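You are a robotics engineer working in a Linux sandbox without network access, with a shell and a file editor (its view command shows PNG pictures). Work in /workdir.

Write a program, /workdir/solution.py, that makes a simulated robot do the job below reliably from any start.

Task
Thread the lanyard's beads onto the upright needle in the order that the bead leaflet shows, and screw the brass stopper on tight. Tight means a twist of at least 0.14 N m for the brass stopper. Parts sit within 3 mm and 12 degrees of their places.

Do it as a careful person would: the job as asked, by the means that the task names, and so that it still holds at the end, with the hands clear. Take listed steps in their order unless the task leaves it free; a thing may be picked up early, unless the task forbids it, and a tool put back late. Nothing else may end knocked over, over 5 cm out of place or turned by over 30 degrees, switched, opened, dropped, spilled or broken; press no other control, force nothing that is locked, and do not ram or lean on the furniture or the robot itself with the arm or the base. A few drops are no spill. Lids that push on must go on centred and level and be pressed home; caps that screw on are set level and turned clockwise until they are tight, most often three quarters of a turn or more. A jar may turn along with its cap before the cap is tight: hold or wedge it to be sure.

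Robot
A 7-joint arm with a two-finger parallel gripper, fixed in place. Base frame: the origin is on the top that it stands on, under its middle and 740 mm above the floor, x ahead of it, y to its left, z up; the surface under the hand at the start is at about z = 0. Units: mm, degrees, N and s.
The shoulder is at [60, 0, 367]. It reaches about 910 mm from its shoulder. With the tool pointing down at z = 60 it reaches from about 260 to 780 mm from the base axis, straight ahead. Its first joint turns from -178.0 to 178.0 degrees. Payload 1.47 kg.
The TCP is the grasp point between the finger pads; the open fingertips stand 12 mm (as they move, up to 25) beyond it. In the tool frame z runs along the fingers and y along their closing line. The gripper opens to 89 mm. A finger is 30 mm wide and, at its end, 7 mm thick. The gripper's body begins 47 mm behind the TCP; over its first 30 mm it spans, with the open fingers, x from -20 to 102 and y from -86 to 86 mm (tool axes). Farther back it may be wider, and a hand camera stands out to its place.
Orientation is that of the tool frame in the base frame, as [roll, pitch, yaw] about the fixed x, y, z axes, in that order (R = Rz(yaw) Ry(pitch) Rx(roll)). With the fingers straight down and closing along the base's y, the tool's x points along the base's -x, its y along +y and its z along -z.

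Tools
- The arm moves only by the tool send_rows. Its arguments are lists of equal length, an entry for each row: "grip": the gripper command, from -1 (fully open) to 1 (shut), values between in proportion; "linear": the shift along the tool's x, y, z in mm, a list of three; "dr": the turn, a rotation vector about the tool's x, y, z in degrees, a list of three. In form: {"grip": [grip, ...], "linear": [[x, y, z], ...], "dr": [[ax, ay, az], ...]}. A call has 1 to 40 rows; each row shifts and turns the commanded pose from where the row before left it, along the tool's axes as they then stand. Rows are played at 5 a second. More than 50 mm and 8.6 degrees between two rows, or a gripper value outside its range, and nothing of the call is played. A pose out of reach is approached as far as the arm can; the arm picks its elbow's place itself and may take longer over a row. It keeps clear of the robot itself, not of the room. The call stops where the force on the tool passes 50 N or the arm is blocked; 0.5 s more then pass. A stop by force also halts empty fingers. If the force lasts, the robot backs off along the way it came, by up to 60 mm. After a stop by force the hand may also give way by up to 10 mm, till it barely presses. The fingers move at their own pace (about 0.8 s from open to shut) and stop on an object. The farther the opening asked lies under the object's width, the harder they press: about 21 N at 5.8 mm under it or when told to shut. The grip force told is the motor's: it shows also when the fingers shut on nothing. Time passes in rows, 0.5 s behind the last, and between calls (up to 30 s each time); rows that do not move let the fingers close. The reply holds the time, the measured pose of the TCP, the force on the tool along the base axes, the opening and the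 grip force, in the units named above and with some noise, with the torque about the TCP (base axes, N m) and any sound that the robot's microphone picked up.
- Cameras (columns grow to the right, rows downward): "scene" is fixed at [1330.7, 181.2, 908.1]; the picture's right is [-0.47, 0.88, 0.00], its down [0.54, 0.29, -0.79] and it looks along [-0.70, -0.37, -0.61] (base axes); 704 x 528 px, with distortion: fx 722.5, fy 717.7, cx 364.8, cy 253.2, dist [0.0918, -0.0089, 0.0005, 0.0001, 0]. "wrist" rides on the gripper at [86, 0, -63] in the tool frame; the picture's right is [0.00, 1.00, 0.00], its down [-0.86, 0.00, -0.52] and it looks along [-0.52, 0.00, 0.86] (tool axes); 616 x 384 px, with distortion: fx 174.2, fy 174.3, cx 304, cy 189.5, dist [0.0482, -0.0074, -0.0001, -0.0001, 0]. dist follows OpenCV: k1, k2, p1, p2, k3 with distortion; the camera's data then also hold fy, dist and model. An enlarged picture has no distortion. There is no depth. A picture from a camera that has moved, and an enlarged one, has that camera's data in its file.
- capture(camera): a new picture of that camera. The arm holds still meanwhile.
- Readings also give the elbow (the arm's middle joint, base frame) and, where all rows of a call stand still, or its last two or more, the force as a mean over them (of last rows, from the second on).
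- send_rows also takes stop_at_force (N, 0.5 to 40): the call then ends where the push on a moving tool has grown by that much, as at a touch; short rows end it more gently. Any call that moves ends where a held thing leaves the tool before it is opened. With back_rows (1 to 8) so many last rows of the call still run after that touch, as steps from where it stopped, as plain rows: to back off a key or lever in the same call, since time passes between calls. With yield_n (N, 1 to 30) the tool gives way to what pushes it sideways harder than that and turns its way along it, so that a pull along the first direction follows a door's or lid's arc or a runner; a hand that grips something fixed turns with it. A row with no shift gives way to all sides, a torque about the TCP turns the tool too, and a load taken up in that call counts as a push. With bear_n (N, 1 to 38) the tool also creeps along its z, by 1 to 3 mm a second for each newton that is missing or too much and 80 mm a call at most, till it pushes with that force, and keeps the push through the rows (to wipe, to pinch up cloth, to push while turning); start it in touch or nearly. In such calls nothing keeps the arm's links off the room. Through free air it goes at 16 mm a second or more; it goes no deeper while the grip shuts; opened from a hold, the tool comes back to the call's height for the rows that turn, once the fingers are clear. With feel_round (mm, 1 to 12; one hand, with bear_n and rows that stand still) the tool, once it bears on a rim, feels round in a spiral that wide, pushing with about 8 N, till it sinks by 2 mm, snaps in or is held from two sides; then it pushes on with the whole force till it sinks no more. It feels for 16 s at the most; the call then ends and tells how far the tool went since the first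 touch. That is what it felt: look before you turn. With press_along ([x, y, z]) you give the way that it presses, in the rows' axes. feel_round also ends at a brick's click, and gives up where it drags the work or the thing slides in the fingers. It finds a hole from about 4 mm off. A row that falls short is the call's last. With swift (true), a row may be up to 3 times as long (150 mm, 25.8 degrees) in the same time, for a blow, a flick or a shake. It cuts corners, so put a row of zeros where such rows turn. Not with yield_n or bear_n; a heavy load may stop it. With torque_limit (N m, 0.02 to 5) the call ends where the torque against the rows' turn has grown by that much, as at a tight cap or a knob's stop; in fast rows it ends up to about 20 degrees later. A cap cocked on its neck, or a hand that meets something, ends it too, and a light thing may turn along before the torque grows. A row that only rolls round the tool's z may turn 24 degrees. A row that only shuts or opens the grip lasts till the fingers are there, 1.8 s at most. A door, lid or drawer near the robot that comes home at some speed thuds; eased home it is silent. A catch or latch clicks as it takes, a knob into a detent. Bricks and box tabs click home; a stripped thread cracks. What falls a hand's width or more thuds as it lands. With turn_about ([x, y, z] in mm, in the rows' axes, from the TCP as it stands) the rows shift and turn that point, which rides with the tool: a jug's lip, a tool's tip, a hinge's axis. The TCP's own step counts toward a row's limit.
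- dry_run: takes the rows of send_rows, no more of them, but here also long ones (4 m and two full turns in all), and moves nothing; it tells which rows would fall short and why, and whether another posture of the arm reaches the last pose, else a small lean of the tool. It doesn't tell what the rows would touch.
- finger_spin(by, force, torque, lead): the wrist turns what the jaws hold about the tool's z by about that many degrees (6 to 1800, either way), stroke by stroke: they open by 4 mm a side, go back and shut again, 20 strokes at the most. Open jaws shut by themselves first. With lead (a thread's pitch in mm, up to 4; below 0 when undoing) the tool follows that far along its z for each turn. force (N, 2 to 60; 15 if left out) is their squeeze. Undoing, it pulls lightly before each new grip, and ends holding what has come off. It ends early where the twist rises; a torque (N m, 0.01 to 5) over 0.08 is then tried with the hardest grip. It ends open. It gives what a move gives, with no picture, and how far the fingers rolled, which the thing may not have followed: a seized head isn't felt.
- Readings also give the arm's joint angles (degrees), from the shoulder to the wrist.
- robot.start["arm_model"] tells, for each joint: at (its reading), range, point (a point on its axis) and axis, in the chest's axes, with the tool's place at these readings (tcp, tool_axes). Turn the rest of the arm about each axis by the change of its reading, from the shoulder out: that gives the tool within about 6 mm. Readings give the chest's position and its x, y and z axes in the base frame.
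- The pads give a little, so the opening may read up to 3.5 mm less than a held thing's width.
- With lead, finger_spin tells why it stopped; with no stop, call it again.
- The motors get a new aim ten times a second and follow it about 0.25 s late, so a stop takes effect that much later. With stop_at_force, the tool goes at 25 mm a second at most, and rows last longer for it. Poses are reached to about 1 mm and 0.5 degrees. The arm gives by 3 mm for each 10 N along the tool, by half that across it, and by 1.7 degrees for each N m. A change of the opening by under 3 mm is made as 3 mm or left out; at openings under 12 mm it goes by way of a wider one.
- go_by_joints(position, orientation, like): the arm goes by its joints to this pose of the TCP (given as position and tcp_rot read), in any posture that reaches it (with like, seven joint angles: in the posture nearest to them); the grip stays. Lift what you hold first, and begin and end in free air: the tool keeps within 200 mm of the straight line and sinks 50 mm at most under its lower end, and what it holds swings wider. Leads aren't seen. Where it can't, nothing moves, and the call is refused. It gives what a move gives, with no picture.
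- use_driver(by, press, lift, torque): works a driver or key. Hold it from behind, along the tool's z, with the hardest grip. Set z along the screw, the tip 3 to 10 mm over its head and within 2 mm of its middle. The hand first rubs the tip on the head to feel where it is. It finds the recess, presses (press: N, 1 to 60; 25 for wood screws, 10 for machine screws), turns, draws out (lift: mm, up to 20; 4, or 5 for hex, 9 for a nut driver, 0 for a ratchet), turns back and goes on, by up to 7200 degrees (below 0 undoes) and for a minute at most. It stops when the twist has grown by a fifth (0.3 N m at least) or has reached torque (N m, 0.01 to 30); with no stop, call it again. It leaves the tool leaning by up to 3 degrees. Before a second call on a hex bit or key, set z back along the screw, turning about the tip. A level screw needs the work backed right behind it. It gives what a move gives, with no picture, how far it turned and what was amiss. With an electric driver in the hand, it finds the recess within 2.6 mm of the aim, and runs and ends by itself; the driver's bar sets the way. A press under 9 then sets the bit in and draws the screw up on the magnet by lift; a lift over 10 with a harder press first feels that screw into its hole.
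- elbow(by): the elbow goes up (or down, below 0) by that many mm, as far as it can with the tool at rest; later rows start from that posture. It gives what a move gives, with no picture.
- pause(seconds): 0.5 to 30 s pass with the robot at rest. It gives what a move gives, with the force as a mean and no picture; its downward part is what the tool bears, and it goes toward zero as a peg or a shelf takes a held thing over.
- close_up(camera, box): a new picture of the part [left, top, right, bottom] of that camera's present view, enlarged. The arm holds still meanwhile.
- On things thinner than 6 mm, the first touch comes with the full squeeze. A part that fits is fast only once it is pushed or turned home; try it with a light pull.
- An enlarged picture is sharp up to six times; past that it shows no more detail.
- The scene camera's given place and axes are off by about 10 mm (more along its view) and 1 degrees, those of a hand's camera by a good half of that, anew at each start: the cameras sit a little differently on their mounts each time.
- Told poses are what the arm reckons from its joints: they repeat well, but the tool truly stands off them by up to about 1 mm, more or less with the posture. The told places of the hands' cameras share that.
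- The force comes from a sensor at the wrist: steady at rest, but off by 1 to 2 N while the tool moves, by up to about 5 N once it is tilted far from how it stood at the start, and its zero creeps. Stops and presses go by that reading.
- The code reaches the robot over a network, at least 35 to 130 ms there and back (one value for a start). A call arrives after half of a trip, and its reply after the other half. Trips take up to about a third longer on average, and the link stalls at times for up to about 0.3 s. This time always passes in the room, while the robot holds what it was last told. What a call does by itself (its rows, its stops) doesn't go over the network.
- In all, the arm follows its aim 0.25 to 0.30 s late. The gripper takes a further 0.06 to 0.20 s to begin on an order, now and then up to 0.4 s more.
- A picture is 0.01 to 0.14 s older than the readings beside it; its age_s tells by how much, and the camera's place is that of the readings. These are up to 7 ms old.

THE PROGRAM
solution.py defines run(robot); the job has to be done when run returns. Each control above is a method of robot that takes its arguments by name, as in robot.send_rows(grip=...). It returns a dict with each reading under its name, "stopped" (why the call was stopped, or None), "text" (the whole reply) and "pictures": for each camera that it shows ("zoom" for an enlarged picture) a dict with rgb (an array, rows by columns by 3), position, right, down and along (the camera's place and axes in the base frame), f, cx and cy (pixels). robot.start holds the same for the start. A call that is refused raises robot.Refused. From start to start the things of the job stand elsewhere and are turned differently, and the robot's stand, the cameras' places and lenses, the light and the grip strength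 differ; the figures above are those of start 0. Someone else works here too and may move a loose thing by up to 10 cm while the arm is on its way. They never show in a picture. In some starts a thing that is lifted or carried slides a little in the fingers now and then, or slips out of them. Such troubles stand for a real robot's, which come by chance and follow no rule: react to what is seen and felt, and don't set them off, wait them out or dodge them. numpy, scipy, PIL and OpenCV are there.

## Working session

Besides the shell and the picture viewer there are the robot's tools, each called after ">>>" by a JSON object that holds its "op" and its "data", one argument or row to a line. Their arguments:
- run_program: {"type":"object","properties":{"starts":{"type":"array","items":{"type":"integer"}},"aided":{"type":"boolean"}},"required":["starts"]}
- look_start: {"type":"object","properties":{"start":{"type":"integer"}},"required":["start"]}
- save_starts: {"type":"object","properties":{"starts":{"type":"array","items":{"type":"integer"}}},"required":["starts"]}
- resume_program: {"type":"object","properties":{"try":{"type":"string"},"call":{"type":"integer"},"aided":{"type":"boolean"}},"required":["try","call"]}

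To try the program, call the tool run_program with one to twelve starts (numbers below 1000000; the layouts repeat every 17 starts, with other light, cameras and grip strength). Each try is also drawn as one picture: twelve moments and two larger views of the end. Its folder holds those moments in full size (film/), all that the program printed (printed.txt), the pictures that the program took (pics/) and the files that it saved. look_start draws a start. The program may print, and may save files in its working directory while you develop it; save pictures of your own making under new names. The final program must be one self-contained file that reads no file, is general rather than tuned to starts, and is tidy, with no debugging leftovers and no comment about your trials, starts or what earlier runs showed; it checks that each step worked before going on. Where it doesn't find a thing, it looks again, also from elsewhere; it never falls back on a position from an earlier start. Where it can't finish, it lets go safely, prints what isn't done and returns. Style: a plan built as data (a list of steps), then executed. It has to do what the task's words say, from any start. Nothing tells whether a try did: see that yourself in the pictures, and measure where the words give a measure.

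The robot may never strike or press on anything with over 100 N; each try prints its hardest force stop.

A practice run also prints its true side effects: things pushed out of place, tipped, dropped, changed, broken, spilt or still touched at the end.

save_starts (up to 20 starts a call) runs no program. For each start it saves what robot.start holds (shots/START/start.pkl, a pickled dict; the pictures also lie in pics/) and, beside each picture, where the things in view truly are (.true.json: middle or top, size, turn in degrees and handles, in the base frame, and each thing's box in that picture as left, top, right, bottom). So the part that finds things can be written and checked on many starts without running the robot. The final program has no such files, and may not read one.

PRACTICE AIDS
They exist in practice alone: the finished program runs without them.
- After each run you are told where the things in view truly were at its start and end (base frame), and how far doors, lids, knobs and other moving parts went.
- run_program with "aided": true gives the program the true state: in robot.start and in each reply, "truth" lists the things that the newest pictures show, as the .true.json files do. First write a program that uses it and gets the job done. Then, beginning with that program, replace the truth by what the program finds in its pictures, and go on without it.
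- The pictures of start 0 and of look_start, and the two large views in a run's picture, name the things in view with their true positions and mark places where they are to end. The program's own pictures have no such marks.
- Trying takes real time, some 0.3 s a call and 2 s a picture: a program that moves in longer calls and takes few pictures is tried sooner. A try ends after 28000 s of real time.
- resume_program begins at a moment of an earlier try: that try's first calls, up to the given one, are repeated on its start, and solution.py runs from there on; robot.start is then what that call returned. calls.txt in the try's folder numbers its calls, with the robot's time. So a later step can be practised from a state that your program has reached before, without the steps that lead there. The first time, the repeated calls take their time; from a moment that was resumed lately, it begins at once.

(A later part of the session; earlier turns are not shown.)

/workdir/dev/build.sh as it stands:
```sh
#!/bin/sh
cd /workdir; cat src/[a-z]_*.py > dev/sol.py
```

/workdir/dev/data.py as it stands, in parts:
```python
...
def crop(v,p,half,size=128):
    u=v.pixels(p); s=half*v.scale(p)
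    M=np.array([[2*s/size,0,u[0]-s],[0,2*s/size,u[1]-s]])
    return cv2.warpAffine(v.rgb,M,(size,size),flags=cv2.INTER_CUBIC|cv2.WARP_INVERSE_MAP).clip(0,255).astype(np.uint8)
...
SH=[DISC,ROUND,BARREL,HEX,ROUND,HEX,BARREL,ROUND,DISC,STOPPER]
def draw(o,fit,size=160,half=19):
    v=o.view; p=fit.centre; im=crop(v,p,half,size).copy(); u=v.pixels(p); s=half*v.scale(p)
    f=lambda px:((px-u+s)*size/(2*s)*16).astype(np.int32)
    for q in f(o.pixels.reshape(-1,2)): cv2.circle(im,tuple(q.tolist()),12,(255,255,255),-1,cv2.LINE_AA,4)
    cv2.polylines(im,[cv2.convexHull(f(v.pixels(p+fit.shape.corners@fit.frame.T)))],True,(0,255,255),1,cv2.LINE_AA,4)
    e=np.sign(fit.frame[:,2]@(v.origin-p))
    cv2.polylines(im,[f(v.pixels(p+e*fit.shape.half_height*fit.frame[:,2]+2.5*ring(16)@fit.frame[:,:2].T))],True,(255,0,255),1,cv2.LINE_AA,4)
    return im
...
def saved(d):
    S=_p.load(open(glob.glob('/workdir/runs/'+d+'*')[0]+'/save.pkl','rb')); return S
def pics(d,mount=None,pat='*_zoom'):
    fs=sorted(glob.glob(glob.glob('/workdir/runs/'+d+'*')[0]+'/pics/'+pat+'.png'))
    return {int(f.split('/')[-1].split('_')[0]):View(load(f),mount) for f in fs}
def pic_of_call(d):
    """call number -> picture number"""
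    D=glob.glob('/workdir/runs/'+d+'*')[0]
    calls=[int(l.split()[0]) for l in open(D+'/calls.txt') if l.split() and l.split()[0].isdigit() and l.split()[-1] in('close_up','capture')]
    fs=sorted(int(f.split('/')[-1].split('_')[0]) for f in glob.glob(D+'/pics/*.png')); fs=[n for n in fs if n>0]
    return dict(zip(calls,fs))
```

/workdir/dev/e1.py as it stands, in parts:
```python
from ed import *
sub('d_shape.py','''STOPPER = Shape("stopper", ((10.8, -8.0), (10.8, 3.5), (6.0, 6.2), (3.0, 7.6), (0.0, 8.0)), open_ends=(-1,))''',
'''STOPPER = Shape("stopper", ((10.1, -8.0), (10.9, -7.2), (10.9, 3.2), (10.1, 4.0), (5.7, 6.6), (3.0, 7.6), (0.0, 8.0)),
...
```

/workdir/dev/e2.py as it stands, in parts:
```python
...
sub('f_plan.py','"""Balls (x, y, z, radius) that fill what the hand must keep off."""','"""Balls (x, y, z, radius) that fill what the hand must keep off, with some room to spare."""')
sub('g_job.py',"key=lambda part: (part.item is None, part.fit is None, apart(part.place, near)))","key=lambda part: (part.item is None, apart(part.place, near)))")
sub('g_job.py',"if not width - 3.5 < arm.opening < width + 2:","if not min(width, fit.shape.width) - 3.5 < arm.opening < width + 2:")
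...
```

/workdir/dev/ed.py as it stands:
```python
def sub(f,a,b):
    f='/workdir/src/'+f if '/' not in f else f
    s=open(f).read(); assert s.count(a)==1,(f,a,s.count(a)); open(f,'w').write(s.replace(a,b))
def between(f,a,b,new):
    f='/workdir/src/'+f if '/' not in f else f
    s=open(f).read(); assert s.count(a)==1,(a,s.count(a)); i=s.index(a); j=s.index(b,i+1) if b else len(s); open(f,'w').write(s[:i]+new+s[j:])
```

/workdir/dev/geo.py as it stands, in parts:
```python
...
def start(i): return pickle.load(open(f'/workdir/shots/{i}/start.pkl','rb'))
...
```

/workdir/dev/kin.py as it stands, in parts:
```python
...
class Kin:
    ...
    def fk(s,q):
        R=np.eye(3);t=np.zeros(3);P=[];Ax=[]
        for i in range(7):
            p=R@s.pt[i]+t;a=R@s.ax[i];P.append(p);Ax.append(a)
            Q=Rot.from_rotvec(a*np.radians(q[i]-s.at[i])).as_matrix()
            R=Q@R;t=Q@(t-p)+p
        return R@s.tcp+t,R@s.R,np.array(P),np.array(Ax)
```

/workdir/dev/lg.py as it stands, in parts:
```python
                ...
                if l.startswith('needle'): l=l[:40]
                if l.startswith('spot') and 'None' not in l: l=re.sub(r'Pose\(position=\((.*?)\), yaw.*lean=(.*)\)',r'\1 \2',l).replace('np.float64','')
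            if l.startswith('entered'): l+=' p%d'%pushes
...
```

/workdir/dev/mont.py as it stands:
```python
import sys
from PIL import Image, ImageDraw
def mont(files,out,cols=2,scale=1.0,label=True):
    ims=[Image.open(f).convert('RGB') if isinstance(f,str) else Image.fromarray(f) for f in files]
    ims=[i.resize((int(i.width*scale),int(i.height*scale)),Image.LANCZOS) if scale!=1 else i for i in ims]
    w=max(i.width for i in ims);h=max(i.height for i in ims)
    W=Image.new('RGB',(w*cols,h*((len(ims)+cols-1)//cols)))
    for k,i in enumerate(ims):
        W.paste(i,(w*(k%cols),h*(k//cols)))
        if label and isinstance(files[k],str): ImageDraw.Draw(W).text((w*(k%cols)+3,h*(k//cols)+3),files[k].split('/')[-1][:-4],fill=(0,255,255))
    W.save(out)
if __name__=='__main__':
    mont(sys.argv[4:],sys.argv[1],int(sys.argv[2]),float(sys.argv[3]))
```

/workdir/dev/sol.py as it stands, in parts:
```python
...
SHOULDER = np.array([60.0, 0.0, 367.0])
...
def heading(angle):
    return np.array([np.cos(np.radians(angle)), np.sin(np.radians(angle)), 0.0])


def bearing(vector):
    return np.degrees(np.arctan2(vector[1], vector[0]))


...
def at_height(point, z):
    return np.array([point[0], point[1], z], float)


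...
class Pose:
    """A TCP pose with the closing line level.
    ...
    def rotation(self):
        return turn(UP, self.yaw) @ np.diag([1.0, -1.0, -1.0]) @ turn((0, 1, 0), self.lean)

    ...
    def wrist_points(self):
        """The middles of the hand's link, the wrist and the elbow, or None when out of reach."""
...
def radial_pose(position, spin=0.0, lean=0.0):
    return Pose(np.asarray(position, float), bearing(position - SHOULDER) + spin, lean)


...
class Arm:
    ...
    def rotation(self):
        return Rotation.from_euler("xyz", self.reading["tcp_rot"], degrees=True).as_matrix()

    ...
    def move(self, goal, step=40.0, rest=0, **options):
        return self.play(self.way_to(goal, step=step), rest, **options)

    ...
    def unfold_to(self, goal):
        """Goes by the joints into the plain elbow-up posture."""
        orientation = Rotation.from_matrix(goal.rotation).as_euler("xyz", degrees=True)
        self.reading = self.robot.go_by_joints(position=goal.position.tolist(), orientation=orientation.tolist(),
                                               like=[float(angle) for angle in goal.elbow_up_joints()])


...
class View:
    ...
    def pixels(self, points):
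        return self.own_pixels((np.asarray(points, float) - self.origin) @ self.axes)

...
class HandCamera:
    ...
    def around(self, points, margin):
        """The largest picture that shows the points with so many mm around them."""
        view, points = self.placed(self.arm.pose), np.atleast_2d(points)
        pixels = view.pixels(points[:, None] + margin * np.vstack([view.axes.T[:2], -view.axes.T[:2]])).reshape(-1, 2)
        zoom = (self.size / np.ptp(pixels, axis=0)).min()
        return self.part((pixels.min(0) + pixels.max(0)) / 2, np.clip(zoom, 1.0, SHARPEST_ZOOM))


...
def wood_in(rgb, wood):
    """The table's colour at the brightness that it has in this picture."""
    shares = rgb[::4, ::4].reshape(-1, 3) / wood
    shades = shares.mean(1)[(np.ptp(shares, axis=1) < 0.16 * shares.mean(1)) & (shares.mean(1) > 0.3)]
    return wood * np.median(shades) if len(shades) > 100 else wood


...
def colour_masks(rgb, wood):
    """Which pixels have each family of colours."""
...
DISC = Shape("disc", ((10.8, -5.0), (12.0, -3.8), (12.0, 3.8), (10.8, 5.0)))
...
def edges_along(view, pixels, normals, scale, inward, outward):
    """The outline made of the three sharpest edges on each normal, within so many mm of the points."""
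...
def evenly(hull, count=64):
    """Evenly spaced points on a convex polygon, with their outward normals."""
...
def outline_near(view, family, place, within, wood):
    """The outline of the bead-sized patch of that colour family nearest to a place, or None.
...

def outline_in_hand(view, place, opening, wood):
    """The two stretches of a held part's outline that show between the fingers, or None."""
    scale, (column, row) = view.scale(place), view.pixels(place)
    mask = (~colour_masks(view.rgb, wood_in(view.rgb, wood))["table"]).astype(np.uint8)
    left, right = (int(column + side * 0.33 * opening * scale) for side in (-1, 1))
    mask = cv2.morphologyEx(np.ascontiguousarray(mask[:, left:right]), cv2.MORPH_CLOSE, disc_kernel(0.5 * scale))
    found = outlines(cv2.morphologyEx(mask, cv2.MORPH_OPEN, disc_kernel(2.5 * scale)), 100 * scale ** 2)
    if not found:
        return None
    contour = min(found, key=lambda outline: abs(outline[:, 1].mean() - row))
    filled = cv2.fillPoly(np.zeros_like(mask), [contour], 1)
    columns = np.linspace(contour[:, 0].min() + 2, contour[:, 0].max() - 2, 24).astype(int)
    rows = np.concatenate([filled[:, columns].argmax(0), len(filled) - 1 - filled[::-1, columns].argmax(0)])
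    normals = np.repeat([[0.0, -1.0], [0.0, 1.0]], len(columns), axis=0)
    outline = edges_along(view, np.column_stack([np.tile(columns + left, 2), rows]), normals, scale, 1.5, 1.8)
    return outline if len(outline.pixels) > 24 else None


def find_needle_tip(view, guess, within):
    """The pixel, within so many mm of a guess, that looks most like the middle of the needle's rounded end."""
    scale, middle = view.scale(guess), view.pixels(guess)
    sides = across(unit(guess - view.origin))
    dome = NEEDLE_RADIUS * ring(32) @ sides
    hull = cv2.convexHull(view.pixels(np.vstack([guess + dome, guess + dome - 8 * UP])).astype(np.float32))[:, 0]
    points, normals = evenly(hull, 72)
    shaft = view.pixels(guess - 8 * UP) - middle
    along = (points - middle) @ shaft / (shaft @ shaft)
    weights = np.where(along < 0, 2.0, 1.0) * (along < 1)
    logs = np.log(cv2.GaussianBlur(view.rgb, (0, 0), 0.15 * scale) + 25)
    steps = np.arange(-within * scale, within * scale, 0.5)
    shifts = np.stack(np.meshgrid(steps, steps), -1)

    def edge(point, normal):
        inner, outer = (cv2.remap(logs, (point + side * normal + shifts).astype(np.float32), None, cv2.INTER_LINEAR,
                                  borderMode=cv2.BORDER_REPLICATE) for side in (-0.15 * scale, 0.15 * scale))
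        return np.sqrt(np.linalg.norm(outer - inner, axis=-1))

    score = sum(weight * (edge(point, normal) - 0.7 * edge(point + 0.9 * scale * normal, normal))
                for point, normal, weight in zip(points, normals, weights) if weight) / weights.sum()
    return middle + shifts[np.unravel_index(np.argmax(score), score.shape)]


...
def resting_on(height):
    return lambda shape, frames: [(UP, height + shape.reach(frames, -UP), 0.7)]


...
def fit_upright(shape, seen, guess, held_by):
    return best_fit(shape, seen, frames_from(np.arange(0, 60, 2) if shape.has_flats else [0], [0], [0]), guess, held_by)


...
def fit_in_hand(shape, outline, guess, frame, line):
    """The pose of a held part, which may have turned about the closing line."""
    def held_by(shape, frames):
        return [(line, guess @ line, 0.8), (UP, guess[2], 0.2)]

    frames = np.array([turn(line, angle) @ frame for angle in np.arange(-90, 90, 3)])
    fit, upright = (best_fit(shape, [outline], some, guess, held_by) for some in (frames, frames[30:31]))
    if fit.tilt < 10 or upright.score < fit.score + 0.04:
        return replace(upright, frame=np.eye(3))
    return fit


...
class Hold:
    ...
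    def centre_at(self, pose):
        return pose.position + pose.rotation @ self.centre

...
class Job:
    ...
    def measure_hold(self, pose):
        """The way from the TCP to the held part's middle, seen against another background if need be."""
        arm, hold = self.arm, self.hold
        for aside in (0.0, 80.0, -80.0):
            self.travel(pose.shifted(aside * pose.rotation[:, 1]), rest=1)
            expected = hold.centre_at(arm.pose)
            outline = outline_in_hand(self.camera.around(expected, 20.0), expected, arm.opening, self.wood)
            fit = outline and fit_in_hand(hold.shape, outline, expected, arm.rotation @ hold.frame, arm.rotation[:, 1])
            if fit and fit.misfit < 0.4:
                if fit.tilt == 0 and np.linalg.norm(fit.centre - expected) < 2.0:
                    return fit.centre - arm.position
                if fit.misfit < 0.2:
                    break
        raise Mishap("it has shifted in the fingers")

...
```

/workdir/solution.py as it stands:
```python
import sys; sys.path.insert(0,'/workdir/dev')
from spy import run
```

```bash
cd /workdir && ls runs/017_start122/film; python3 dev/mont.py view/m.png 2 1.0 runs/017_start122/film/07* runs/017_start122/film/08* runs/017_start122/film/09* runs/017_start122/film/10*; sed -n 1,60p dev/kin.py
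```

```text
00_0s.png
01_26s.png
02_50s.png
03_90s.png
04_116s.png
05_145s.png
06_184s.png
07_235s.png
08_292s.png
09_406s.png
10_503s.png
11_602s.png
import numpy as np
from scipy.spatial.transform import Rotation as Rot
class Kin:
    def __init__(s,start):
        m=start['arm_model']; C=np.array(start['chest axes']).T; c=np.array(start['chest position'])
        s.at=np.array(m['at']); s.rng=np.array(m['range']); s.pt=np.array(m['point'])@C.T+c
        s.ax=np.array(m['axis'])@C.T; s.ax/=np.linalg.norm(s.ax,axis=1)[:,None]
        s.tcp=C@m['tcp']+c; s.R=C@np.array(m['tool_axes']).T
    def fk(s,q):
        R=np.eye(3);t=np.zeros(3);P=[];Ax=[]
        for i in range(7):
            p=R@s.pt[i]+t;a=R@s.ax[i];P.append(p);Ax.append(a)
            Q=Rot.from_rotvec(a*np.radians(q[i]-s.at[i])).as_matrix()
            R=Q@R;t=Q@(t-p)+p
        return R@s.tcp+t,R@s.R,np.array(P),np.array(Ax)
```

View /workdir/view/m.png

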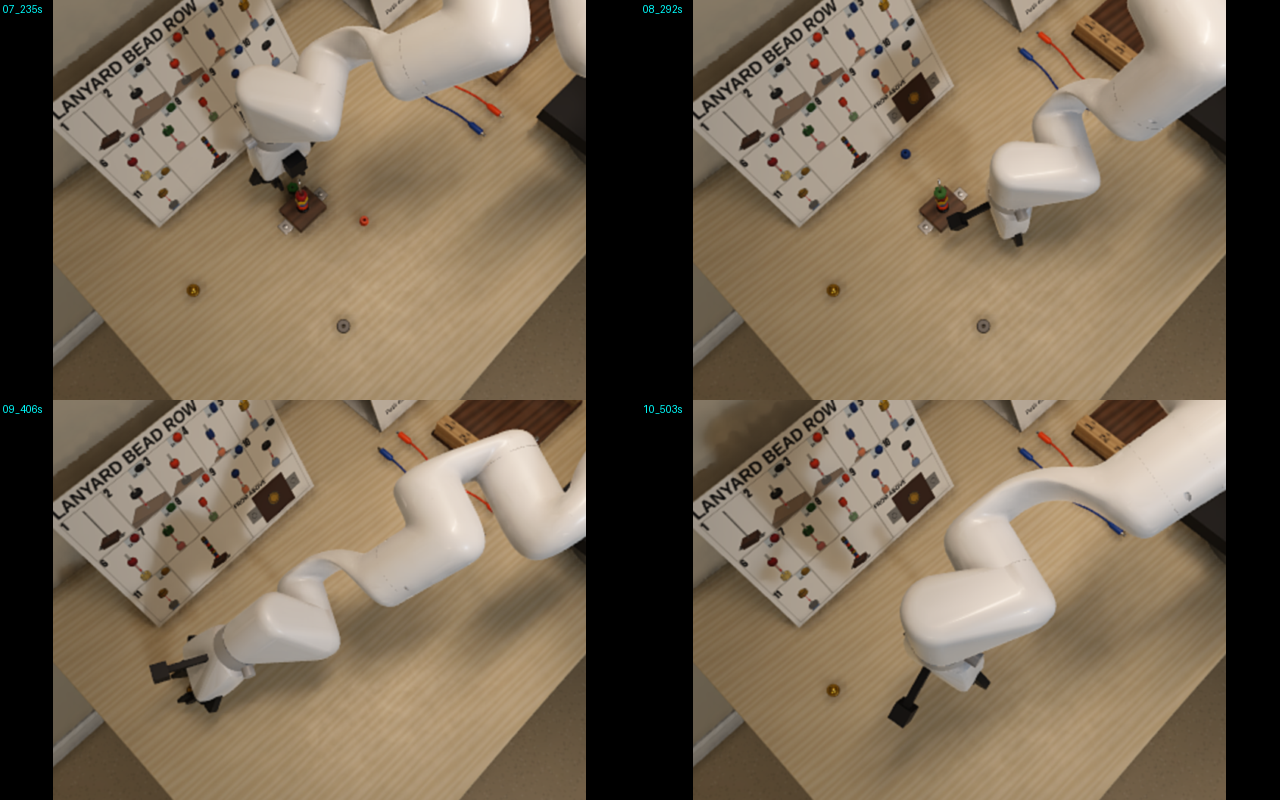

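```bash
cd /workdir/dev && cat > t12.py <<'E'
from data import *
from kin import Kin
import re
K=Kin(start(0)); 
print(K.rng.T)
def logged(d):
    for l in open(d+'/log.txt'):
        m=re.match(r'\s+#(\d+) \S+ (\w+) .*?(\[[^\]]*\]) (\[[^\]]*\]) F \[[^\]]*\] w \S+ (\[[^\]]*\])',l)
        if m: yield int(m.group(1)),m.group(2),*(np.array(eval(m.group(i)),float) for i in (3,4,5))
def pose_of(p,r):
    side,line,along=Rot.from_euler('xyz',r,degrees=True).as_matrix().T
    return Pose(p,bearing(line)+90,np.degrees(np.arctan2(side[2],-along[2])))
if __name__=='__main__':
  for d in sorted(glob.glob('/workdir/runs/017*')):
    worst=[]
    for n,name,p,r,q in logged(d):
        t,R,P,A=K.fk(q); po=pose_of(p,r); w=po.wrist_points()
        if w is None or p[2]>100: continue
        # wrist = point on axis 6 nearest axis 5
        W=P[5]+A[5]*((P[4]-P[5])@A[5])
        worst.append((np.linalg.norm(W-w[1]).round(),n,round(po.spin),round(po.lean),q.astype(int).tolist(),np.linalg.norm(t-p).round(),round(W[2])))
    low=[x for x in worst if x[-1]<240]
    print(d[-3:],max(worst),'|',low and max(low)[:5])
E
python3 t12.py | sed 's/np.float64//g'; python3 -c "
from t12 import *
t,R,P,A=K.fk(np.array([0,40,0,80,0,40,0.])); print(t,P,A)" | tail -15
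```

```text
[[-175. -116. -175.   -3. -175.  -95. -175.]
 [ 175.  118.  175.  181.  175.  178.  175.]]
120 ((43.0), 171, -20, 0, [-68, 27, -11, 147, 40, 8, -10], (6.0), 274) | []
121 ((14.0), 201, 0, 10, [-35, 48, -8, 99, 14, 23, -9], (3.0), 282) | []
122 ((22.0), 149, -61, -6, [-27, 53, -16, 84, 24, 50, 45], (5.0), 316) | ((15.0), 239, -1, 45, [-22, 82, -2, 48, 7, 4, -4])
124 ((18.0), 40, 80, 0, [-33, 58, 15, 74, -17, 50, -71], (9.0), 316) | []
125 ((26.0), 166, 15, 0, [-16, 40, -18, 111, 22, 32, -30], (8.0), 308) | ((24.0), 154, 0, 62, [-51, 66, 16, 131, -1, -77, -17])
126 ((18.0), 148, 0, 0, [68, 43, 12, 104, -15, 34, 9], (7.0), 306) | []
127 ((5.0), 49, 0, 0, [-33, 32, 2, 133, -4, 14, 3], (10.0), 277) | []
128 ((22.0), 127, -69, -6, [-23, 43, -9, 101, 19, 40, 54], (8.0), 317) | []
129 ((12.0), 150, 0, 0, [-30, 24, 0, 156, 9, 0, -7], (4.0), 271) | []
131 ((32.0), 58, 0, 0, [-41, 29, 9, 143, -30, 10, 22], (6.0), 271) | []
132 ((48.0), 76, 0, 6, [42, 29, -3, 145, 44, 0, -35], (3.0), 265) | []
133 ((28.0), 186, 0, 0, [-39, 32, 10, 136, -24, 14, 18], (8.0), 272) | []
[[-175. -116. -175.   -3. -175.  -95. -175.]
 [ 175.  118.  175.  181.  175.  178.  175.]]
[779.92  -0.   247.64] [[ 60.     0.   367.  ]
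 [ 60.     0.   367.  ]
 [248.37   0.05 591.43]
 [288.63   0.05 557.72]
 [624.01   0.03 453.52]
 [624.01   0.03 453.52]
 [728.62   0.03 388.39]] [[ 0.    0.    1.  ]
 [-0.    1.    0.  ]
 [ 0.64  0.    0.77]
 [-0.    1.   -0.  ]
 [ 0.87 -0.   -0.5 ]
 [-0.    1.   -0.  ]
 [ 0.34 -0.   -0.94]]
```

```bash
cd /workdir && cat > dev/lg2.sh <<'E'
#!/bin/sh
python3 /workdir/dev/lg.py $1 | grep -v "^#[0-9]* [a-z]* [a-z]* |thread([^|]*|hand [^|]*|entered [^|]*|seen True $" | grep -v "!! " | grep -v "^|needle" | sed -E "s/\|spot [^|]*//g; s/ bead True//g; s/ F \[[^]]*\]//g; s/tilt 0 //g; s/; the commanded.*//; s/\{'by[^}]*\}//; s/\['fingers rolled: ([0-9]*)[^]]*\]/r\1/; s/\{'stop_at_force': //; s/,0\.0,/,0,/g; s/stopped in row//; s/\|examined [a-z]* /|ex/g" | cut -c1-${2:-420}
E
chmod +x dev/lg2.sh; dev/lg2.sh 017_start125 | tail -12; dev/lg2.sh 017_start132 | head -c 6000
```

```text
    #349 570.2 send_r18  [665.6, -180.5, 142.1] [179.9, -0.5, 3.6] w 0.0   5: the held thing left the tool
#349  brass stopper: it slipped out of the fingers |ex[688.99 -131.79 10.75] brass stopper True |shift(-27,0,0,40) |ex[705.38 -139.43 10.65] brass stopper True |erect(-2,-8,-5.5,40) |ex[703.79 -138.73 7.84] brass stopper True |thread(0,0,0,38) |hand [-0.4 0.1] mis 0.11 |entered 5.2 [-0.2 0.4] p1 
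    #407 699.7 finger0  [615.0, -225.5, 192.3] [-179.8, -0.5, -37.2] w 31.7   r360 |seen True 
#409 screw the brass stopper tight 
    #412 765.4 finger0  [614.9, -225.1, 192.9] [-179.9, 0.9, 152.8] w 31.7   r1070 
    #415 771.7 finger0  [615.0, -225.9, 369.4] [-179.8, 0.8, 128.4] w 0.0  the jaws are shut, and hold nothing r0 
    #418 777.0 finger0  [615.0, -225.4, 369.0] [-179.8, 0.8, 127.9] w 0.0  the jaws are shut, and hold nothing r0 
    #421 781.9 finger0  [615.1, -225.4, 368.9] [-179.8, 0.8, 127.9] w 0.0  the jaws are shut, and hold nothing r0 
    #424 787.1 finger0  [615.1, -225.4, 368.9] [-179.8, 0.8, 127.9] w 0.0  the jaws are shut, and hold nothing r0 
    #427 792.6 finger0  [615.1, -225.3, 369.9] [-179.8, 0.8, 127.9] w 0.0  the jaws are shut, and hold nothing r0 
#427 Stopped: the stopper did not come tight. Not done: screw the brass stopper tight 
#429 real 432 s, cpu 49 
===== 017_start132
#55 orange round |thread(0,0,0,37) 
#57  orange round: it is no longer there |ex[498.1 172.79 8.94] orange round |shift(61,6,10.0,37) |ex[405.62 199.41 8.95] orange round |thread(0,0,0,37) |hand [-0.3 -0.4] tilt 10 mis 0.07 
#89  orange round: it has shifted in the fingers |ex[244.67 507.79 9.39] orange round |thread(0,0,0,37) |hand [-0.9 -0.3] mis 0.10 |entered 9.4 [-0.4 0.5] p1 |seen True 
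#131 yellow hex |thread(-66,0,0,36) |hand [-0.9 -0.1] mis 0.62 |hand [-0.7 -0.3] mis 0.65 |hand [-1. -0.] mis 0.63 
#144  yellow hex: it has shifted in the fingers |ex[346.35 549.62 7.79] yellow hex |thread(-0,0,0,36) |hand [-1.5 -0.4] mis 0.64 |hand [-1.3 -0.1] mis 0.63 |hand [-1.5 -0.4] mis 0.64 
#169  yellow hex: it has shifted in the fingers |ex[347.35 549.6 7.99] yellow hex |thread(60,0,0,36) |hand [-1.1 -0.2] mis 0.62 |hand [-1.6 -0.3] mis 0.65 |hand [-1.6 -0.4] mis 0.64 
#194  yellow hex: it has shifted in the fingers |ex[345.93 550.03 7.71] yellow hex |thread(-119,0,0,36) |hand [-0.8 -0.1] mis 0.62 |hand [-0.7 -0.2] mis 0.69 |hand [-0.6 -0.3] mis 0.63 
#219  yellow hex: it has shifted in the fingers |ex[346.31 550.49 7.98] yellow hex |thread(119,0,0,36) |hand [-1.5 -0.2] mis 0.63 |hand [-1.6 -0.2] mis 0.62 |hand [-2. -0.4] mis 0.65 
#244  yellow hex: it has shifted in the fingers |ex[345.8 549.27 7.55] yellow hex |thread(1,0,0,36) |hand [-1.9 -0.4] mis 0.64 |hand [-2.1 -0.1] mis 0.61 |hand [-2.1 -0. ] mis 0.62 
#269  yellow hex: it has shifted in the fingers |ex[346.63 549.17 8.07] yellow hex |thread(60,0,0,36) |hand [-1.7 -0. ] mis 0.62 |hand [-1.7 -0.3] mis 0.63 |hand [-1.8 -0.4] mis 0.63 
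#294  yellow hex: it has shifted in the fingers |ex[346.4 549.17 8.01] yellow hex |thread(-60,0,0,36) |hand [-0.5 -0.3] mis 0.63 |hand [-0.9 -0.3] mis 0.64 |hand [-0.8 -0.2] mis 0.61 
#319  yellow hex: it has shifted in the fingers |ex[346.51 550.38 7.82] yellow hex |thread(120,0,0,36) |hand [-2.4 -0.2] mis 0.62 |hand [-2.4 -0.1] mis 0.62 |hand [-2.2 -0.2] mis 0.62 
#344  yellow hex: it has shifted in the fingers |ex[345.73 548.37 7.7 ] yellow hex |thread(-120,0,0,36) |hand [-1.3 -0.3] mis 0.63 |hand [-1.1 -0.3] mis 0.62 |hand [-1. -0.3] mis 0.63 
#369  yellow hex: it has shifted in the fingers |ex[347.11 549.95 7.74] yellow hex |thread(-0,0,0,36) |hand [-0.4 -0.4] mis 0.65 |hand [-0.9 -0.1] mis 0.63 |hand [-0.8 -0.3] mis 0.62 
#394  yellow hex: it has shifted in the fingers |ex[346.38 549.41 7.82] yellow hex |thread(60,0,0,36) |hand [-1.7 -0.4] mis 0.63 |hand [-2. -0.4] mis 0.63 |hand [-2.2 -0.4] mis 0.64 
#419  yellow hex: it has shifted in the fingers |ex[346.16 549.66 7.94] yellow hex |thread(-60,0,0,36) |hand [-0.4 -0.4] mis 0.64 |hand [-0.1 -0.4] mis 0.64 |hand [-0.5 -0.3] mis 0.63 
#444  yellow hex: it has shifted in the fingers |ex[346.83 550.93 8.03] yellow hex |thread(120,0,0,36) |hand [-1.4 -0.2] mis 0.62 |hand [-1.2 -0.5] mis 0.64 |hand [-1.7 -0.4] mis 0.64 
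#469  yellow hex: it has shifted in the fingers 
#469 Stopped: the yellow hex could not be put on. Not done: yellow hex; red round; green hex; orange barrel; blue round; black disc; set the brass stopper on the thread; screw the brass stopper tight 
#476 real 444 s, cpu 51 
```

```bash
cd /workdir/dev && cat > t11.py <<'E'
from data import *
ims=[]
SHN={s.name:s for s in SH}
for a in sys.argv[1:]:
    r,ns=a.split(':'); ns=[int(n) for n in ns.split(',')]
    S=saved(r); end=S[-1]; mount=end['mount']; wood=end['wood']
    P=pics(r,mount); m=pic_of_call(r); H=[s for s in S if s['tag']=='hand']
    for n in ns:
        s=min(H,key=lambda s:abs(s['n']-n)); v=P[m[s['n']]]
        o=outline_in_hand(v,s['guess'],s['opening'],wood)
        f=fit_in_hand(SHN[s['shape']],o,s['guess'],s['frame'],s['line']); t=min(s['truth'],key=lambda t:np.linalg.norm(t.get('centre',0)-s['guess']))
        print(r,s['n'],'mis %.2f'%f.misfit,f.tilt,f.centre-s['guess'],'true',t['centre']-s['guess'],t['tilt'],wood_in(v.rgb,wood))
        ims.append(draw(o,f,300,20))
        v2=copy(v); v2.rgb=np.dstack([colour_masks(v.rgb,wood_in(v.rgb,wood))['table']*255.]*3).astype(np.float32); ims.append(crop(v2,f.centre,20,300))
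while len(ims)%4: ims.append(ims[0]*0)
Image.fromarray(np.vstack([np.hstack(ims[i:i+4]) for i in range(0,len(ims),4)])).save('../view/m.png')
E
python3 t11.py 017_start132:140,88 017_start125:243,283
```

```text
017_start132 140 mis 0.62 0 [-0.92  0.1   0.01] true [-0.08  0.4   0.24] 1 [159.49 134.47  97.99]
017_start132 89 mis 0.07 10 [-0.51  0.24  0.01] true [0.13 0.22 0.27] 1 [151.44 127.69  93.04]
017_start125 243 mis 0.24 0 [-2.4   1.67  0.05] true [0.33 0.45 1.64] 1 [161.   135.53 102.92]
017_start125 283 mis 0.32 28 [ 4.74 -3.68 -0.03] true [-0.14  0.26 -7.58] 21 [160.85 135.4  102.82]
```

View /workdir/view/m.png

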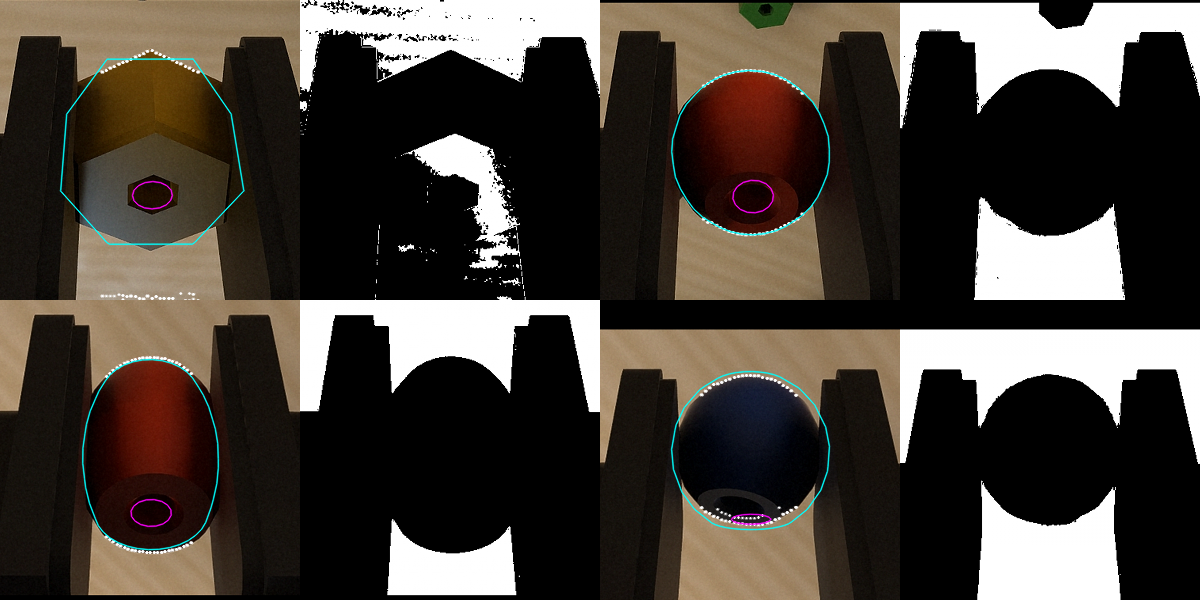

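```bash
cd /workdir/dev && cp sol.py old1.py && cat > e3.py <<'E'
from ed import *
between('d_shape.py','def outline_in_hand(','def find_needle_tip','''def outline_in_hand(view, shape, frame, centre, opening):
    """The edges near those stretches of a held part's expected outline that show between the fingers, or None."""
    scale, corners = view.scale(centre), view.pixels(centre + shape.corners @ frame.T)
    points, normals = evenly(cv2.convexHull(corners.astype(np.float32))[:, 0], 112)
    between = abs(points[:, 0] - view.pixels(centre)[0]) < 0.33 * opening * scale
    outline = edges_along(view, points[between], normals[between], scale, 2.6, 2.6)
    return outline if len(outline.pixels) > 24 else None


''')
sub('d_shape.py','''    if fit.tilt < 10 or upright.score''','''    if fit.tilt < 14 or upright.score''')
sub('g_job.py','''            expected = hold.centre_at(arm.pose)
            outline = outline_in_hand(self.camera.around(expected, 20.0), expected, arm.opening, self.wood)
            fit = outline and fit_in_hand(hold.shape, outline, expected, arm.rotation @ hold.frame, arm.rotation[:, 1])
''','''            expected, frame = hold.centre_at(arm.pose), arm.rotation @ hold.frame
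            outline = outline_in_hand(self.camera.around(expected, 20.0), hold.shape, frame, expected, arm.opening)
            fit = outline and fit_in_hand(hold.shape, outline, expected, frame, arm.rotation[:, 1])
''')
E
python3 e3.py; sh build.sh; cat > t13.py <<'E'
from data import *
import old1
SHN={s.name:s for s in SH}; n=0; good=[]
for d in sorted(glob.glob('/workdir/runs/01[67]_*')):
    r=d.split('/')[-1]
    try: S=saved(r)
    except Exception as e: print(r,e); continue
    end=S[-1]; mount=end['mount']; wood=end['wood']; P=pics(r,mount); m=pic_of_call(r)
    for s in [s for s in S if s['tag']=='hand']:
        v=P[m[s['n']]]; sh=SHN[s['shape']]
        o=old1.outline_in_hand(v,s['guess'],s['opening'],wood); f0=fit_in_hand(sh,o,s['guess'],s['frame'],s['line'])
        o=outline_in_hand(v,sh,s['frame'],s['guess'],s['opening']); f=o and fit_in_hand(sh,o,s['guess'],s['frame'],s['line'])
        t=min(s['truth'],key=lambda t:np.linalg.norm(t.get('centre',0)-s['guess'])); e=t['centre']-s['guess']
        n+=1; tt=min(t['tilt'],180-t['tilt'])
        if f is None: print(r[-3:],s['n'],None); continue
        ok=f.misfit<.4 and f.tilt==0 and np.linalg.norm(f.centre-s['guess'])<2
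        if ok: good.append((f.misfit,np.linalg.norm(f.centre-f0.centre)))
        if r[-3:]=='132' and s['n']>170: continue
        if not ok or f.misfit>.2 or np.linalg.norm(f.centre-f0.centre)>.25 or abs(e[2])>1.3 or tt>6:
            print(r[-3:],s['n'],sh.name,'ok' if ok else 'NO','new %.2f'%f.misfit,f.tilt,(f.centre-s['guess'])[:2].round(1),'old %.2f'%f0.misfit,f0.tilt,(f0.centre-s['guess'])[:2].round(1),'true',e.round(1),tt)
print(n,len(good),np.quantile(good,[.5,.9,1],axis=0))
E
python3 t13.py
```

```text
106 123 hex NO new 0.34 24 [-0.3  1. ] old 0.16 0 [-1.3  3.6] true [ 0.6 -1.   4.2] 0
117 143 barrel NO new 0.23 0 [-2.4 -1. ] old 0.22 0 [-2.4 -0.9] true [-0.5 -0.2  2.6] 0
117 169 barrel ok new 0.14 0 [-1.8 -0.5] old 0.14 0 [-1.8 -0.5] true [ 0.1 -0.   1.9] 0
125 239 barrel NO new 0.39 0 [-1.9  1.4] old 0.27 0 [-2.2  1.6] true [0.9 0.4 2.2] 1
125 241 barrel NO new 0.29 0 [-2.1  1.5] old 0.27 0 [-2.2  1.6] true [0.7 0.1 2.4] 1
125 243 barrel NO new 0.33 0 [-2.2  1.5] old 0.24 0 [-2.4  1.7] true [0.3 0.5 1.6] 1
125 279 round NO new 0.57 21 [ 0.5 -0.1] old 0.29 28 [ 3.9 -3.2] true [-0.4  0.  -6.6] 19
125 281 round NO new 0.37 48 [-0.6  0.5] old 0.33 27 [ 4.7 -3.7] true [-0.1  0.4 -7.5] 21
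125 283 round NO new 0.46 49 [-0.7  0.1] old 0.32 28 [ 4.7 -3.7] true [-0.1  0.3 -7.6] 21
128 48 disc NO new 0.27 0 [-3.   1.6] old 0.06 0 [-3.   1.7] true [0.3 0.9 3.1] 1
128 179 round ok new 0.07 0 [-0.6  0.8] old 0.08 0 [-0.6  0.7] true [-0.4  0.5  0.5] 15
128 225 round ok new 0.08 0 [-1.1  0.8] old 0.09 0 [-1.1  0.8] true [-0.4  0.8  0.3] 12
193 177 [[0.07 0.03]
 [0.11 0.08]
 [0.14 0.17]]
```

```bash
cd /workdir; for s in 126 128 129 131 133; do dev/lg2.sh 017_start$s 520 | grep -v "jaws are shut"; done | head -c 9000
```

```text
===== 017_start126
#54 orange round |thread(0,0,0,37) |hand [-0.2 0.3] mis 0.13 |hand [0.3 0.3] mis 0.11 |entered 9.3 [-1.1 -0.5] p1 |seen True 
#76 blue barrel |thread(0,0,0,34) 
#78  blue barrel: it is no longer there |ex[234.28 327.6 10.44] blue barrel |thread(-30,0,0,34) |hand [-0.4 0.2] mis 0.05 |entered 8.5 [-0.6 -0.5] p1 |seen True 
#177 black disc |thread(0,0,0,40) |hand [-0.9 0.7] mis 0.16 |hand [-0.7 0.4] mis 0.19 |entered 8.7 [-2.3 -0.4] p1 |seen True 
#197 set the brass stopper on the thread |thread(0,0,0,38) |hand [-0.8 0.1] mis 0.11 |entered 6.3 [-0.2 -0.7] p1 
    #210 352.3 finger0  [276.1, 464.5, 193.0] [179.8, 0.2, 79.6] w 32.9   r360 |seen True 
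#212 screw the brass stopper tight 
    #215 417.6 finger0  [276.0, 464.7, 194.8] [-179.9, 0.3, -90.2] w 32.4   r1070 
    #218 484.1 finger0  [276.4, 464.9, 193.6] [179.4, 0.5, -4.2] w 32.9  the twist at the wrist rose to the torque asked for r846 |gap -1.6201619223878367 
#223 Thes are threaded and the stopper is tight. 
#223 real 289 s, cpu 11 
===== 017_start128
#39 black disc |thread(0,0,0,40) |hand [-3.5 -0.3] mis 0.06 
#48  black disc: it has shifted in the fingers |ex[662.32 -150.32 5.58] black disc |thread(-20,0,0,40) 
#68  black disc: the fingers did not close on it |ex[661.98 -149.84 4.99] black disc bead False |shift(-20,6,5.0,40) |ex[637.94 -320.09 5.39] black disc |thread(0,0,0,40) |hand [-0.3 -0.3] mis 0.11 |entered 9.0 [-0.1 0.3] p1 |seen True 
#124 blue barrel |shift(-69,-6,-10.0,34) |ex[377.25 -306.64 10.58] blue barrel |thread(0,0,0,34) |hand [-0.2 -0.5] mis 0.06 |entered 9.6 [-0.7 -0.3] p1 |seen True 
#234 black disc |ex[695.27 -110.13 5.42] black disc |thread(0,0,0,40) |hand [-0.3 -0.4] mis 0.14 |entered 9.6 [-1. 0.4] p1 |seen True 
#253 set the brass stopper on the thread |thread(0,0,0,38) |hand [-0.1 -0.1] mis 0.13 |entered 5.3 [-0.6 0.5] p1 
    #266 445.9 finger0  [564.9, -225.6, 193.2] [179.8, 0.3, 156.1] w 31.7   r360 |seen True 
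#268 screw the brass stopper tight 
    #271 518.2 finger0  [564.5, -225.6, 193.1] [179.1, 0.5, 156.2] w 31.7   r1080 
    #274 585.8 finger0  [565.4, -225.6, 194.7] [179.7, -0.6, -122.9] w 31.7  the twist at the wrist rose to the torque asked for r866 |gap -1.9774835127580843 
#279 Thes are threaded and the stopper is tight. 
#279 real 325 s, cpu 19 
===== 017_start129
#99 red round |shift(0,10,-8.5,37) |ex[639.64 -315.8 9.64] red round |thread(0,0,0,37) |hand [-0.4 -0.4] mis 0.10 |entered 9.1 [-0.3 -0. ] p1 |seen True 
#190 set the brass stopper on the thread |thread(0,0,0,38) |hand [-1. -0.1] mis 0.15 |entered 5.9 [-0. -0.3] p1 
    #203 344.9 finger0  [514.9, -275.4, 192.7] [179.8, 0.0, 133.7] w 32.9   r360 |seen True 
#205 screw the brass stopper tight 
#223 Stopped: the stopper did not come tight. Not done: screw the brass stopper tight 
#225 real 211 s, cpu 11 
===== 017_start131
#114 green hex |shift(-14,-6,-10.0,36) |ex[535.78 -399.25 7.93] green hex |thread(-2,0,0,36) |hand [-0.9 -0.2] mis 0.06 |entered 9.3 [-0.8 -0.9] p1 |seen True 
#145 orange barrel |shift(-41,0,10.0,34) |ex[406.53 -200.49 10.29] orange barrel |thread(0,0,0,34) |hand [-0.7 -0.2] mis 0.07 |entered 8.3 [0.1 -0.6] p2 |seen True 
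#209 set the brass stopper on the thread |thread(0,0,0,38) |hand [-0.6 0. ] mis 0.13 |entered 4.7 [-0.7 -0.2] p1 
    #222 375.8 finger0  [415.3, -324.8, 193.0] [179.4, 0.2, -42.4] w 31.6   r360 |seen True 
#224 screw the brass stopper tight 
    #227 441.7 finger0  [415.2, -324.9, 193.8] [-179.3, 0.6, 136.7] w 31.6   r1080 
#242 Stopped: the stopper did not come tight. Not done: screw the brass stopper tight 
#244 real 266 s, cpu 13 
===== 017_start133
#39 black disc |shift(-59,-6,-10.0,40) 
#41  black disc: it has moved |ex[555.36 -317.37 5.21] black disc |shift(-59,-6,-10.0,40) 
#50  black disc: it has moved |ex[555.4 -317.23 5.41] black disc |shift(-59,-6,-10.0,40) 
#59  black disc: it has moved |ex[555.45 -317.32 5.13] black disc |shift(-59,-6,-10.0,40) 
#68  black disc: it has moved |ex[555.45 -317.37 5.5 ] black disc |shift(-59,-6,-10.0,40) 
#77  black disc: it has moved |ex[555.37 -317.11 5.15] black disc |shift(-59,-6,-10.0,40) 
#86  black disc: it has moved |ex[555.17 -317.62 5.18] black disc |shift(-59,-6,-10.0,40) 
#95  black disc: it has moved |ex[555.43 -317.44 5.74] black disc |shift(-59,-6,-10.0,40) 
#104  black disc: it has moved |ex[555.34 -317.36 5.39] black disc |shift(-59,-6,-10.0,40) 
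#113  black disc: it has moved |ex[555.53 -317.31 5.47] black disc |shift(-59,-6,-10.0,40) 
#122  black disc: it has moved |ex[555.47 -317.25 5.54] black disc |shift(-59,-6,-10.0,40) 
#131  black disc: it has moved |ex[555.47 -317.21 5.56] black disc |shift(-59,-6,-10.0,40) 
#140  black disc: it has moved |ex[555.45 -317.42 5.68] black disc |shift(141,6,10.0,32) |ex[406.83 -362.08 5.46] black disc |thread(0,0,0,40) |hand [-0.8 0.4] mis 0.05 |entered 10.0 [-0.2 0.1] p1 |seen True 
#210 yellow hex |thread(-1,0,0,36) |hand [-1.4 0.5] mis 0.30 |hand [-1.2 0.5] mis 0.30 |entered 8.8 [-1.8 -0.4] p1 |seen True 
#230 red round |shift(0,10,-8.5,37) |ex[694.62 -184.4 9.54] red round |thread(0,0,0,37) |hand [-0.2 0.5] mis 0.10 |entered 10.1 [0.1 0.1] p1 |seen True 
#292 blue round |thread(0,0,0,37) 
#294  blue round: it is no longer there |ex[421.75 -207.51 9.5 ] blue round |thread(-30,0,0,37) |hand [-0.2 0.6] mis 0.12 |entered 9.8 [-1.2 -0.3] p1 |seen True 
#331 set the brass stopper on the thread |thread(0,0,0,38) |hand [0.1 0.5] mis 0.11 |entered 5.5 [-0.2 -0.3] p1 
    #344 609.5 finger0  [565.1, -274.9, 191.8] [180.0, 0.1, 166.3] w 31.6   r360 |seen True 
#346 screw the brass stopper tight 
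    #349 680.9 finger0  [564.5, -274.0, 193.7] [-179.7, 0.7, 166.2] w 31.6   r1080 
    #352 748.0 finger0  [565.1, -275.3, 194.8] [178.9, 0.8, -112.5] w 31.6  the twist at the wrist rose to the torque asked for r874 |gap -1.9241870394581042 
#357 Thes are threaded and the stopper is tight. 
#357 real 425 s, cpu 64 
```

```bash
cd /workdir/dev && sed -n '/#5[0-9] /,/#8[0-9] /p' ../runs/017_start128/log.txt | grep -E ">>|#6[0-9] [0-9]" | head -22 | cut -c1-200; cat > t14.py <<'E'
from data import *
ims=[]
for a in sys.argv[1:]:
    r,ns,p=a.split(':'); ns=[int(n) for n in ns.split(',')]; p=np.array(eval(p),float)
    S=saved(r); end=S[-1]; mount=end['mount']; wood=end['wood']
    P=pics(r,mount); m=pic_of_call(r)
    for n in ns:
        n=min(m,key=lambda k:abs(k-n)); v=P[m[n]]
        o=outline_near(v,'black',p,20.,wood)
        if o is None: ims.append(crop(v,p,22,300)); print(n,None); continue
        f=fit_upright(DISC,[o],p,resting_on(0)); print(r,n,f.centre,f.misfit)
        ims.append(draw(o,f,300,22))
while len(ims)%4: ims.append(ims[0]*0)
Image.fromarray(np.vstack([np.hstack(ims[i:i+4]) for i in range(0,len(ims),4)])).save('../view/m.png')
E
grep pic ../runs/017_start128/log.txt | sed -n 22,36p | tr -d '\n'; python3 t14.py 017_start133:41,50,47,49:556,-317,5 017_start128:62,73,75,77:662,-150,5
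```

```text
  >> any2 disc [ 662.32 -150.32    5.58] tilt 0 brg 0 mis 0.16 sc -0.02 ('TRUE', 'disc ', array([ 0.32, -1.32,  0.58]), 0, -116.0)
  >> examined black [ 662.32 -150.32    5.58] black disc bead True
  >> grasp ('thread', 'spin -20 lean 0 off 0.0 open 40')
    #61 87.1 send_r8  [662.6, -151.4, 72.9] [179.8, -0.3, -33.7] F [0.4, -0.1, 0.1] w 40.3 [-18, 49, 5, 88, -6, 43, 24]  
    #63 88.2 send_r1  [662.2, -150.0, 62.1] [-179.8, 0.2, -34.2] F [0.4, 0.2, 0.1] w 40.3 [-19, 51, 6, 88, -6, 42, 24]  
    #64 90.3 send_r7 {'stop_at_force': 4.0} [662.1, -149.4, 27.9] [179.7, 0.2, -34.1] F [0.4, 0.1, -0.1] w 40.3 [-18, 55, 5, 86, -6, 39, 24]  
    #65 92.1 send_r8 {'stop_at_force': 3.0} [661.8, -149.8, 25.0] [-179.8, -0.2, -33.6] F [0.0, 0.2, 0.2] w 40.3 [-18, 55, 5, 87, -6, 38, 23] stopped in row 6: the force on the tool changed by as much
    #66 93.3 send_r2  [661.9, -149.7, 26.6] [-179.7, -0.2, -34.1] F [0.4, -0.2, -0.2] w 40.3 [-18, 55, 5, 87, -6, 38, 24]  
    #67 95.0 send_r3  [661.6, -150.0, 26.4] [-180.0, 0.0, -34.2] F [0.2, 0.1, -0.2] w 0.0 [-18, 55, 5, 86, -6, 39, 24]  
    #68 96.7 send_r3  [661.7, -150.0, 26.4] [-180.0, 0.0, -34.2] F [0.3, 0.0, -0.1] w 40.0 [-18, 55, 5, 86, -6, 39, 24]  
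    #69 100.2 send_r14  [662.4, -149.6, 370.0] [-179.8, 0.0, -14.2] F [0.0, 0.1, -0.4] w 40.0 [-20, 31, 10, 68, -5, 81, 3]  
  >> examined black [ 661.98 -149.84    4.99] black disc bead False
  >> grasp ('shift', 'spin -20 lean 6 off 5.0 open 40')
    #35 pic    #36 pic    #37 pic    #39 pic    #41 pic  >> pick disc [554.22 -65.69   4.97] tilt 0 brg 0 mis 0.13 sc 0.03 ('TRUE', 'disc ', array([ 0.22,  0.31, -0.03]), 0, -109.0)    #48 pic    #55 pic    #56 pic    #58 pic    #60 pic    #62 pic  !! pick Mishap the fingers did not close on it    #70 pic    #71 pic017_start133 41 [ 555.39 -316.81    5.06] 0.6959203412272126
017_start133 50 [ 555.06 -317.05    5.04] 1.0996516484823984
017_start133 46 [ 555.26 -317.51    5.  ] 0.3073750092568501
017_start133 48 [ 555.43 -317.13    5.  ] 0.14173010149036233
017_start128 62 [ 661.97 -149.84    4.99] 0.163076673291785
73 None
75 None
75 None
```

View /workdir/view/m.png

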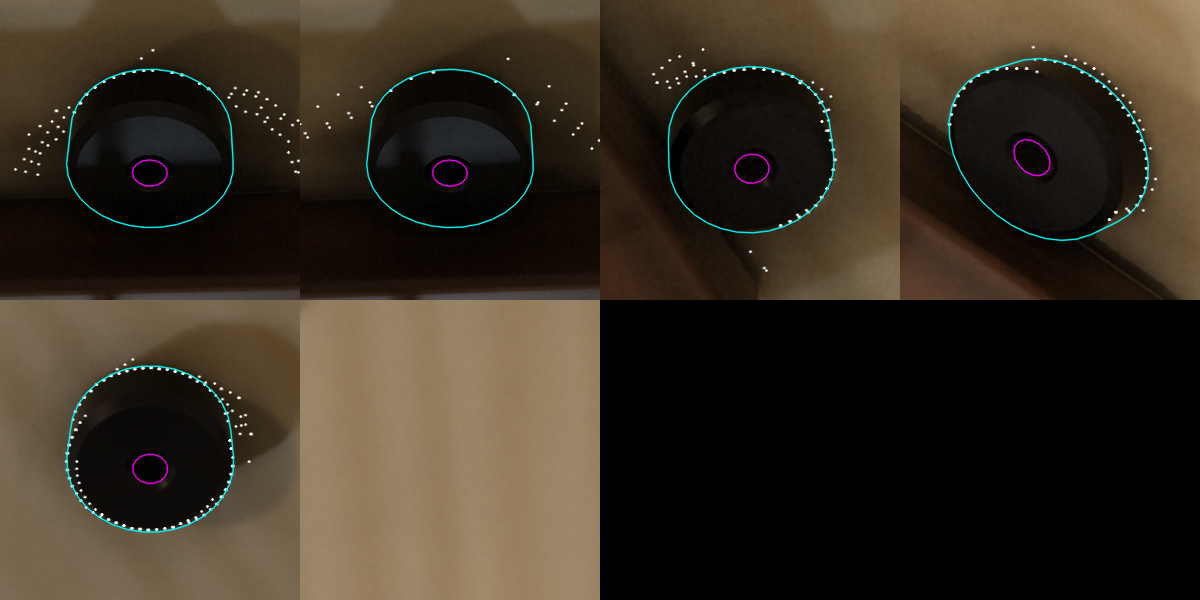

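```bash
cd /workdir/dev && cat > x_elbow.py <<'E'
import sol, numpy as np, spy
from sol import *
def main(robot):
    job=Job(robot); arm=job.arm
    def P(r,b,z,spin,lean): return radial_pose(at_height(SHOULDER+r*heading(b),z),spin,lean)
    arm.unfold_to(P(500,-10,370,0,0))
    for p in (P(450,-30,300,120,0),P(600,0,300,-120,0),P(400,-20,250,0,0),P(600,-20,250,0,0),P(830,0,226,-10,42),P(830,0,100,-10,42),P(820,0,100,-20,48),P(820,0,100,20,48),P(600,0,150,0,62),P(600,0,300,60,20),P(250,0,300,0,-20)):
        arm.move(p); q=np.round(arm.reading['joint angles']); e=arm.reading['elbow']
        try:
            arm.reading=robot.elbow(by=300); print('RES',np.round(p.position),round(p.spin),p.lean,q,e,'->',np.round(arm.reading['joint angles']),arm.reading['elbow'],np.round(arm.position-p.position,1),arm.reading['stopped'])
        except robot.Refused as ex: print('RES refused',q,ex)
def run(robot): spy.run(robot,main)
E
printf "import sys; sys.path.insert(0,'/workdir/dev')\nfrom x_elbow import run\n" > ../solution.py
```

```text
(no output)
```

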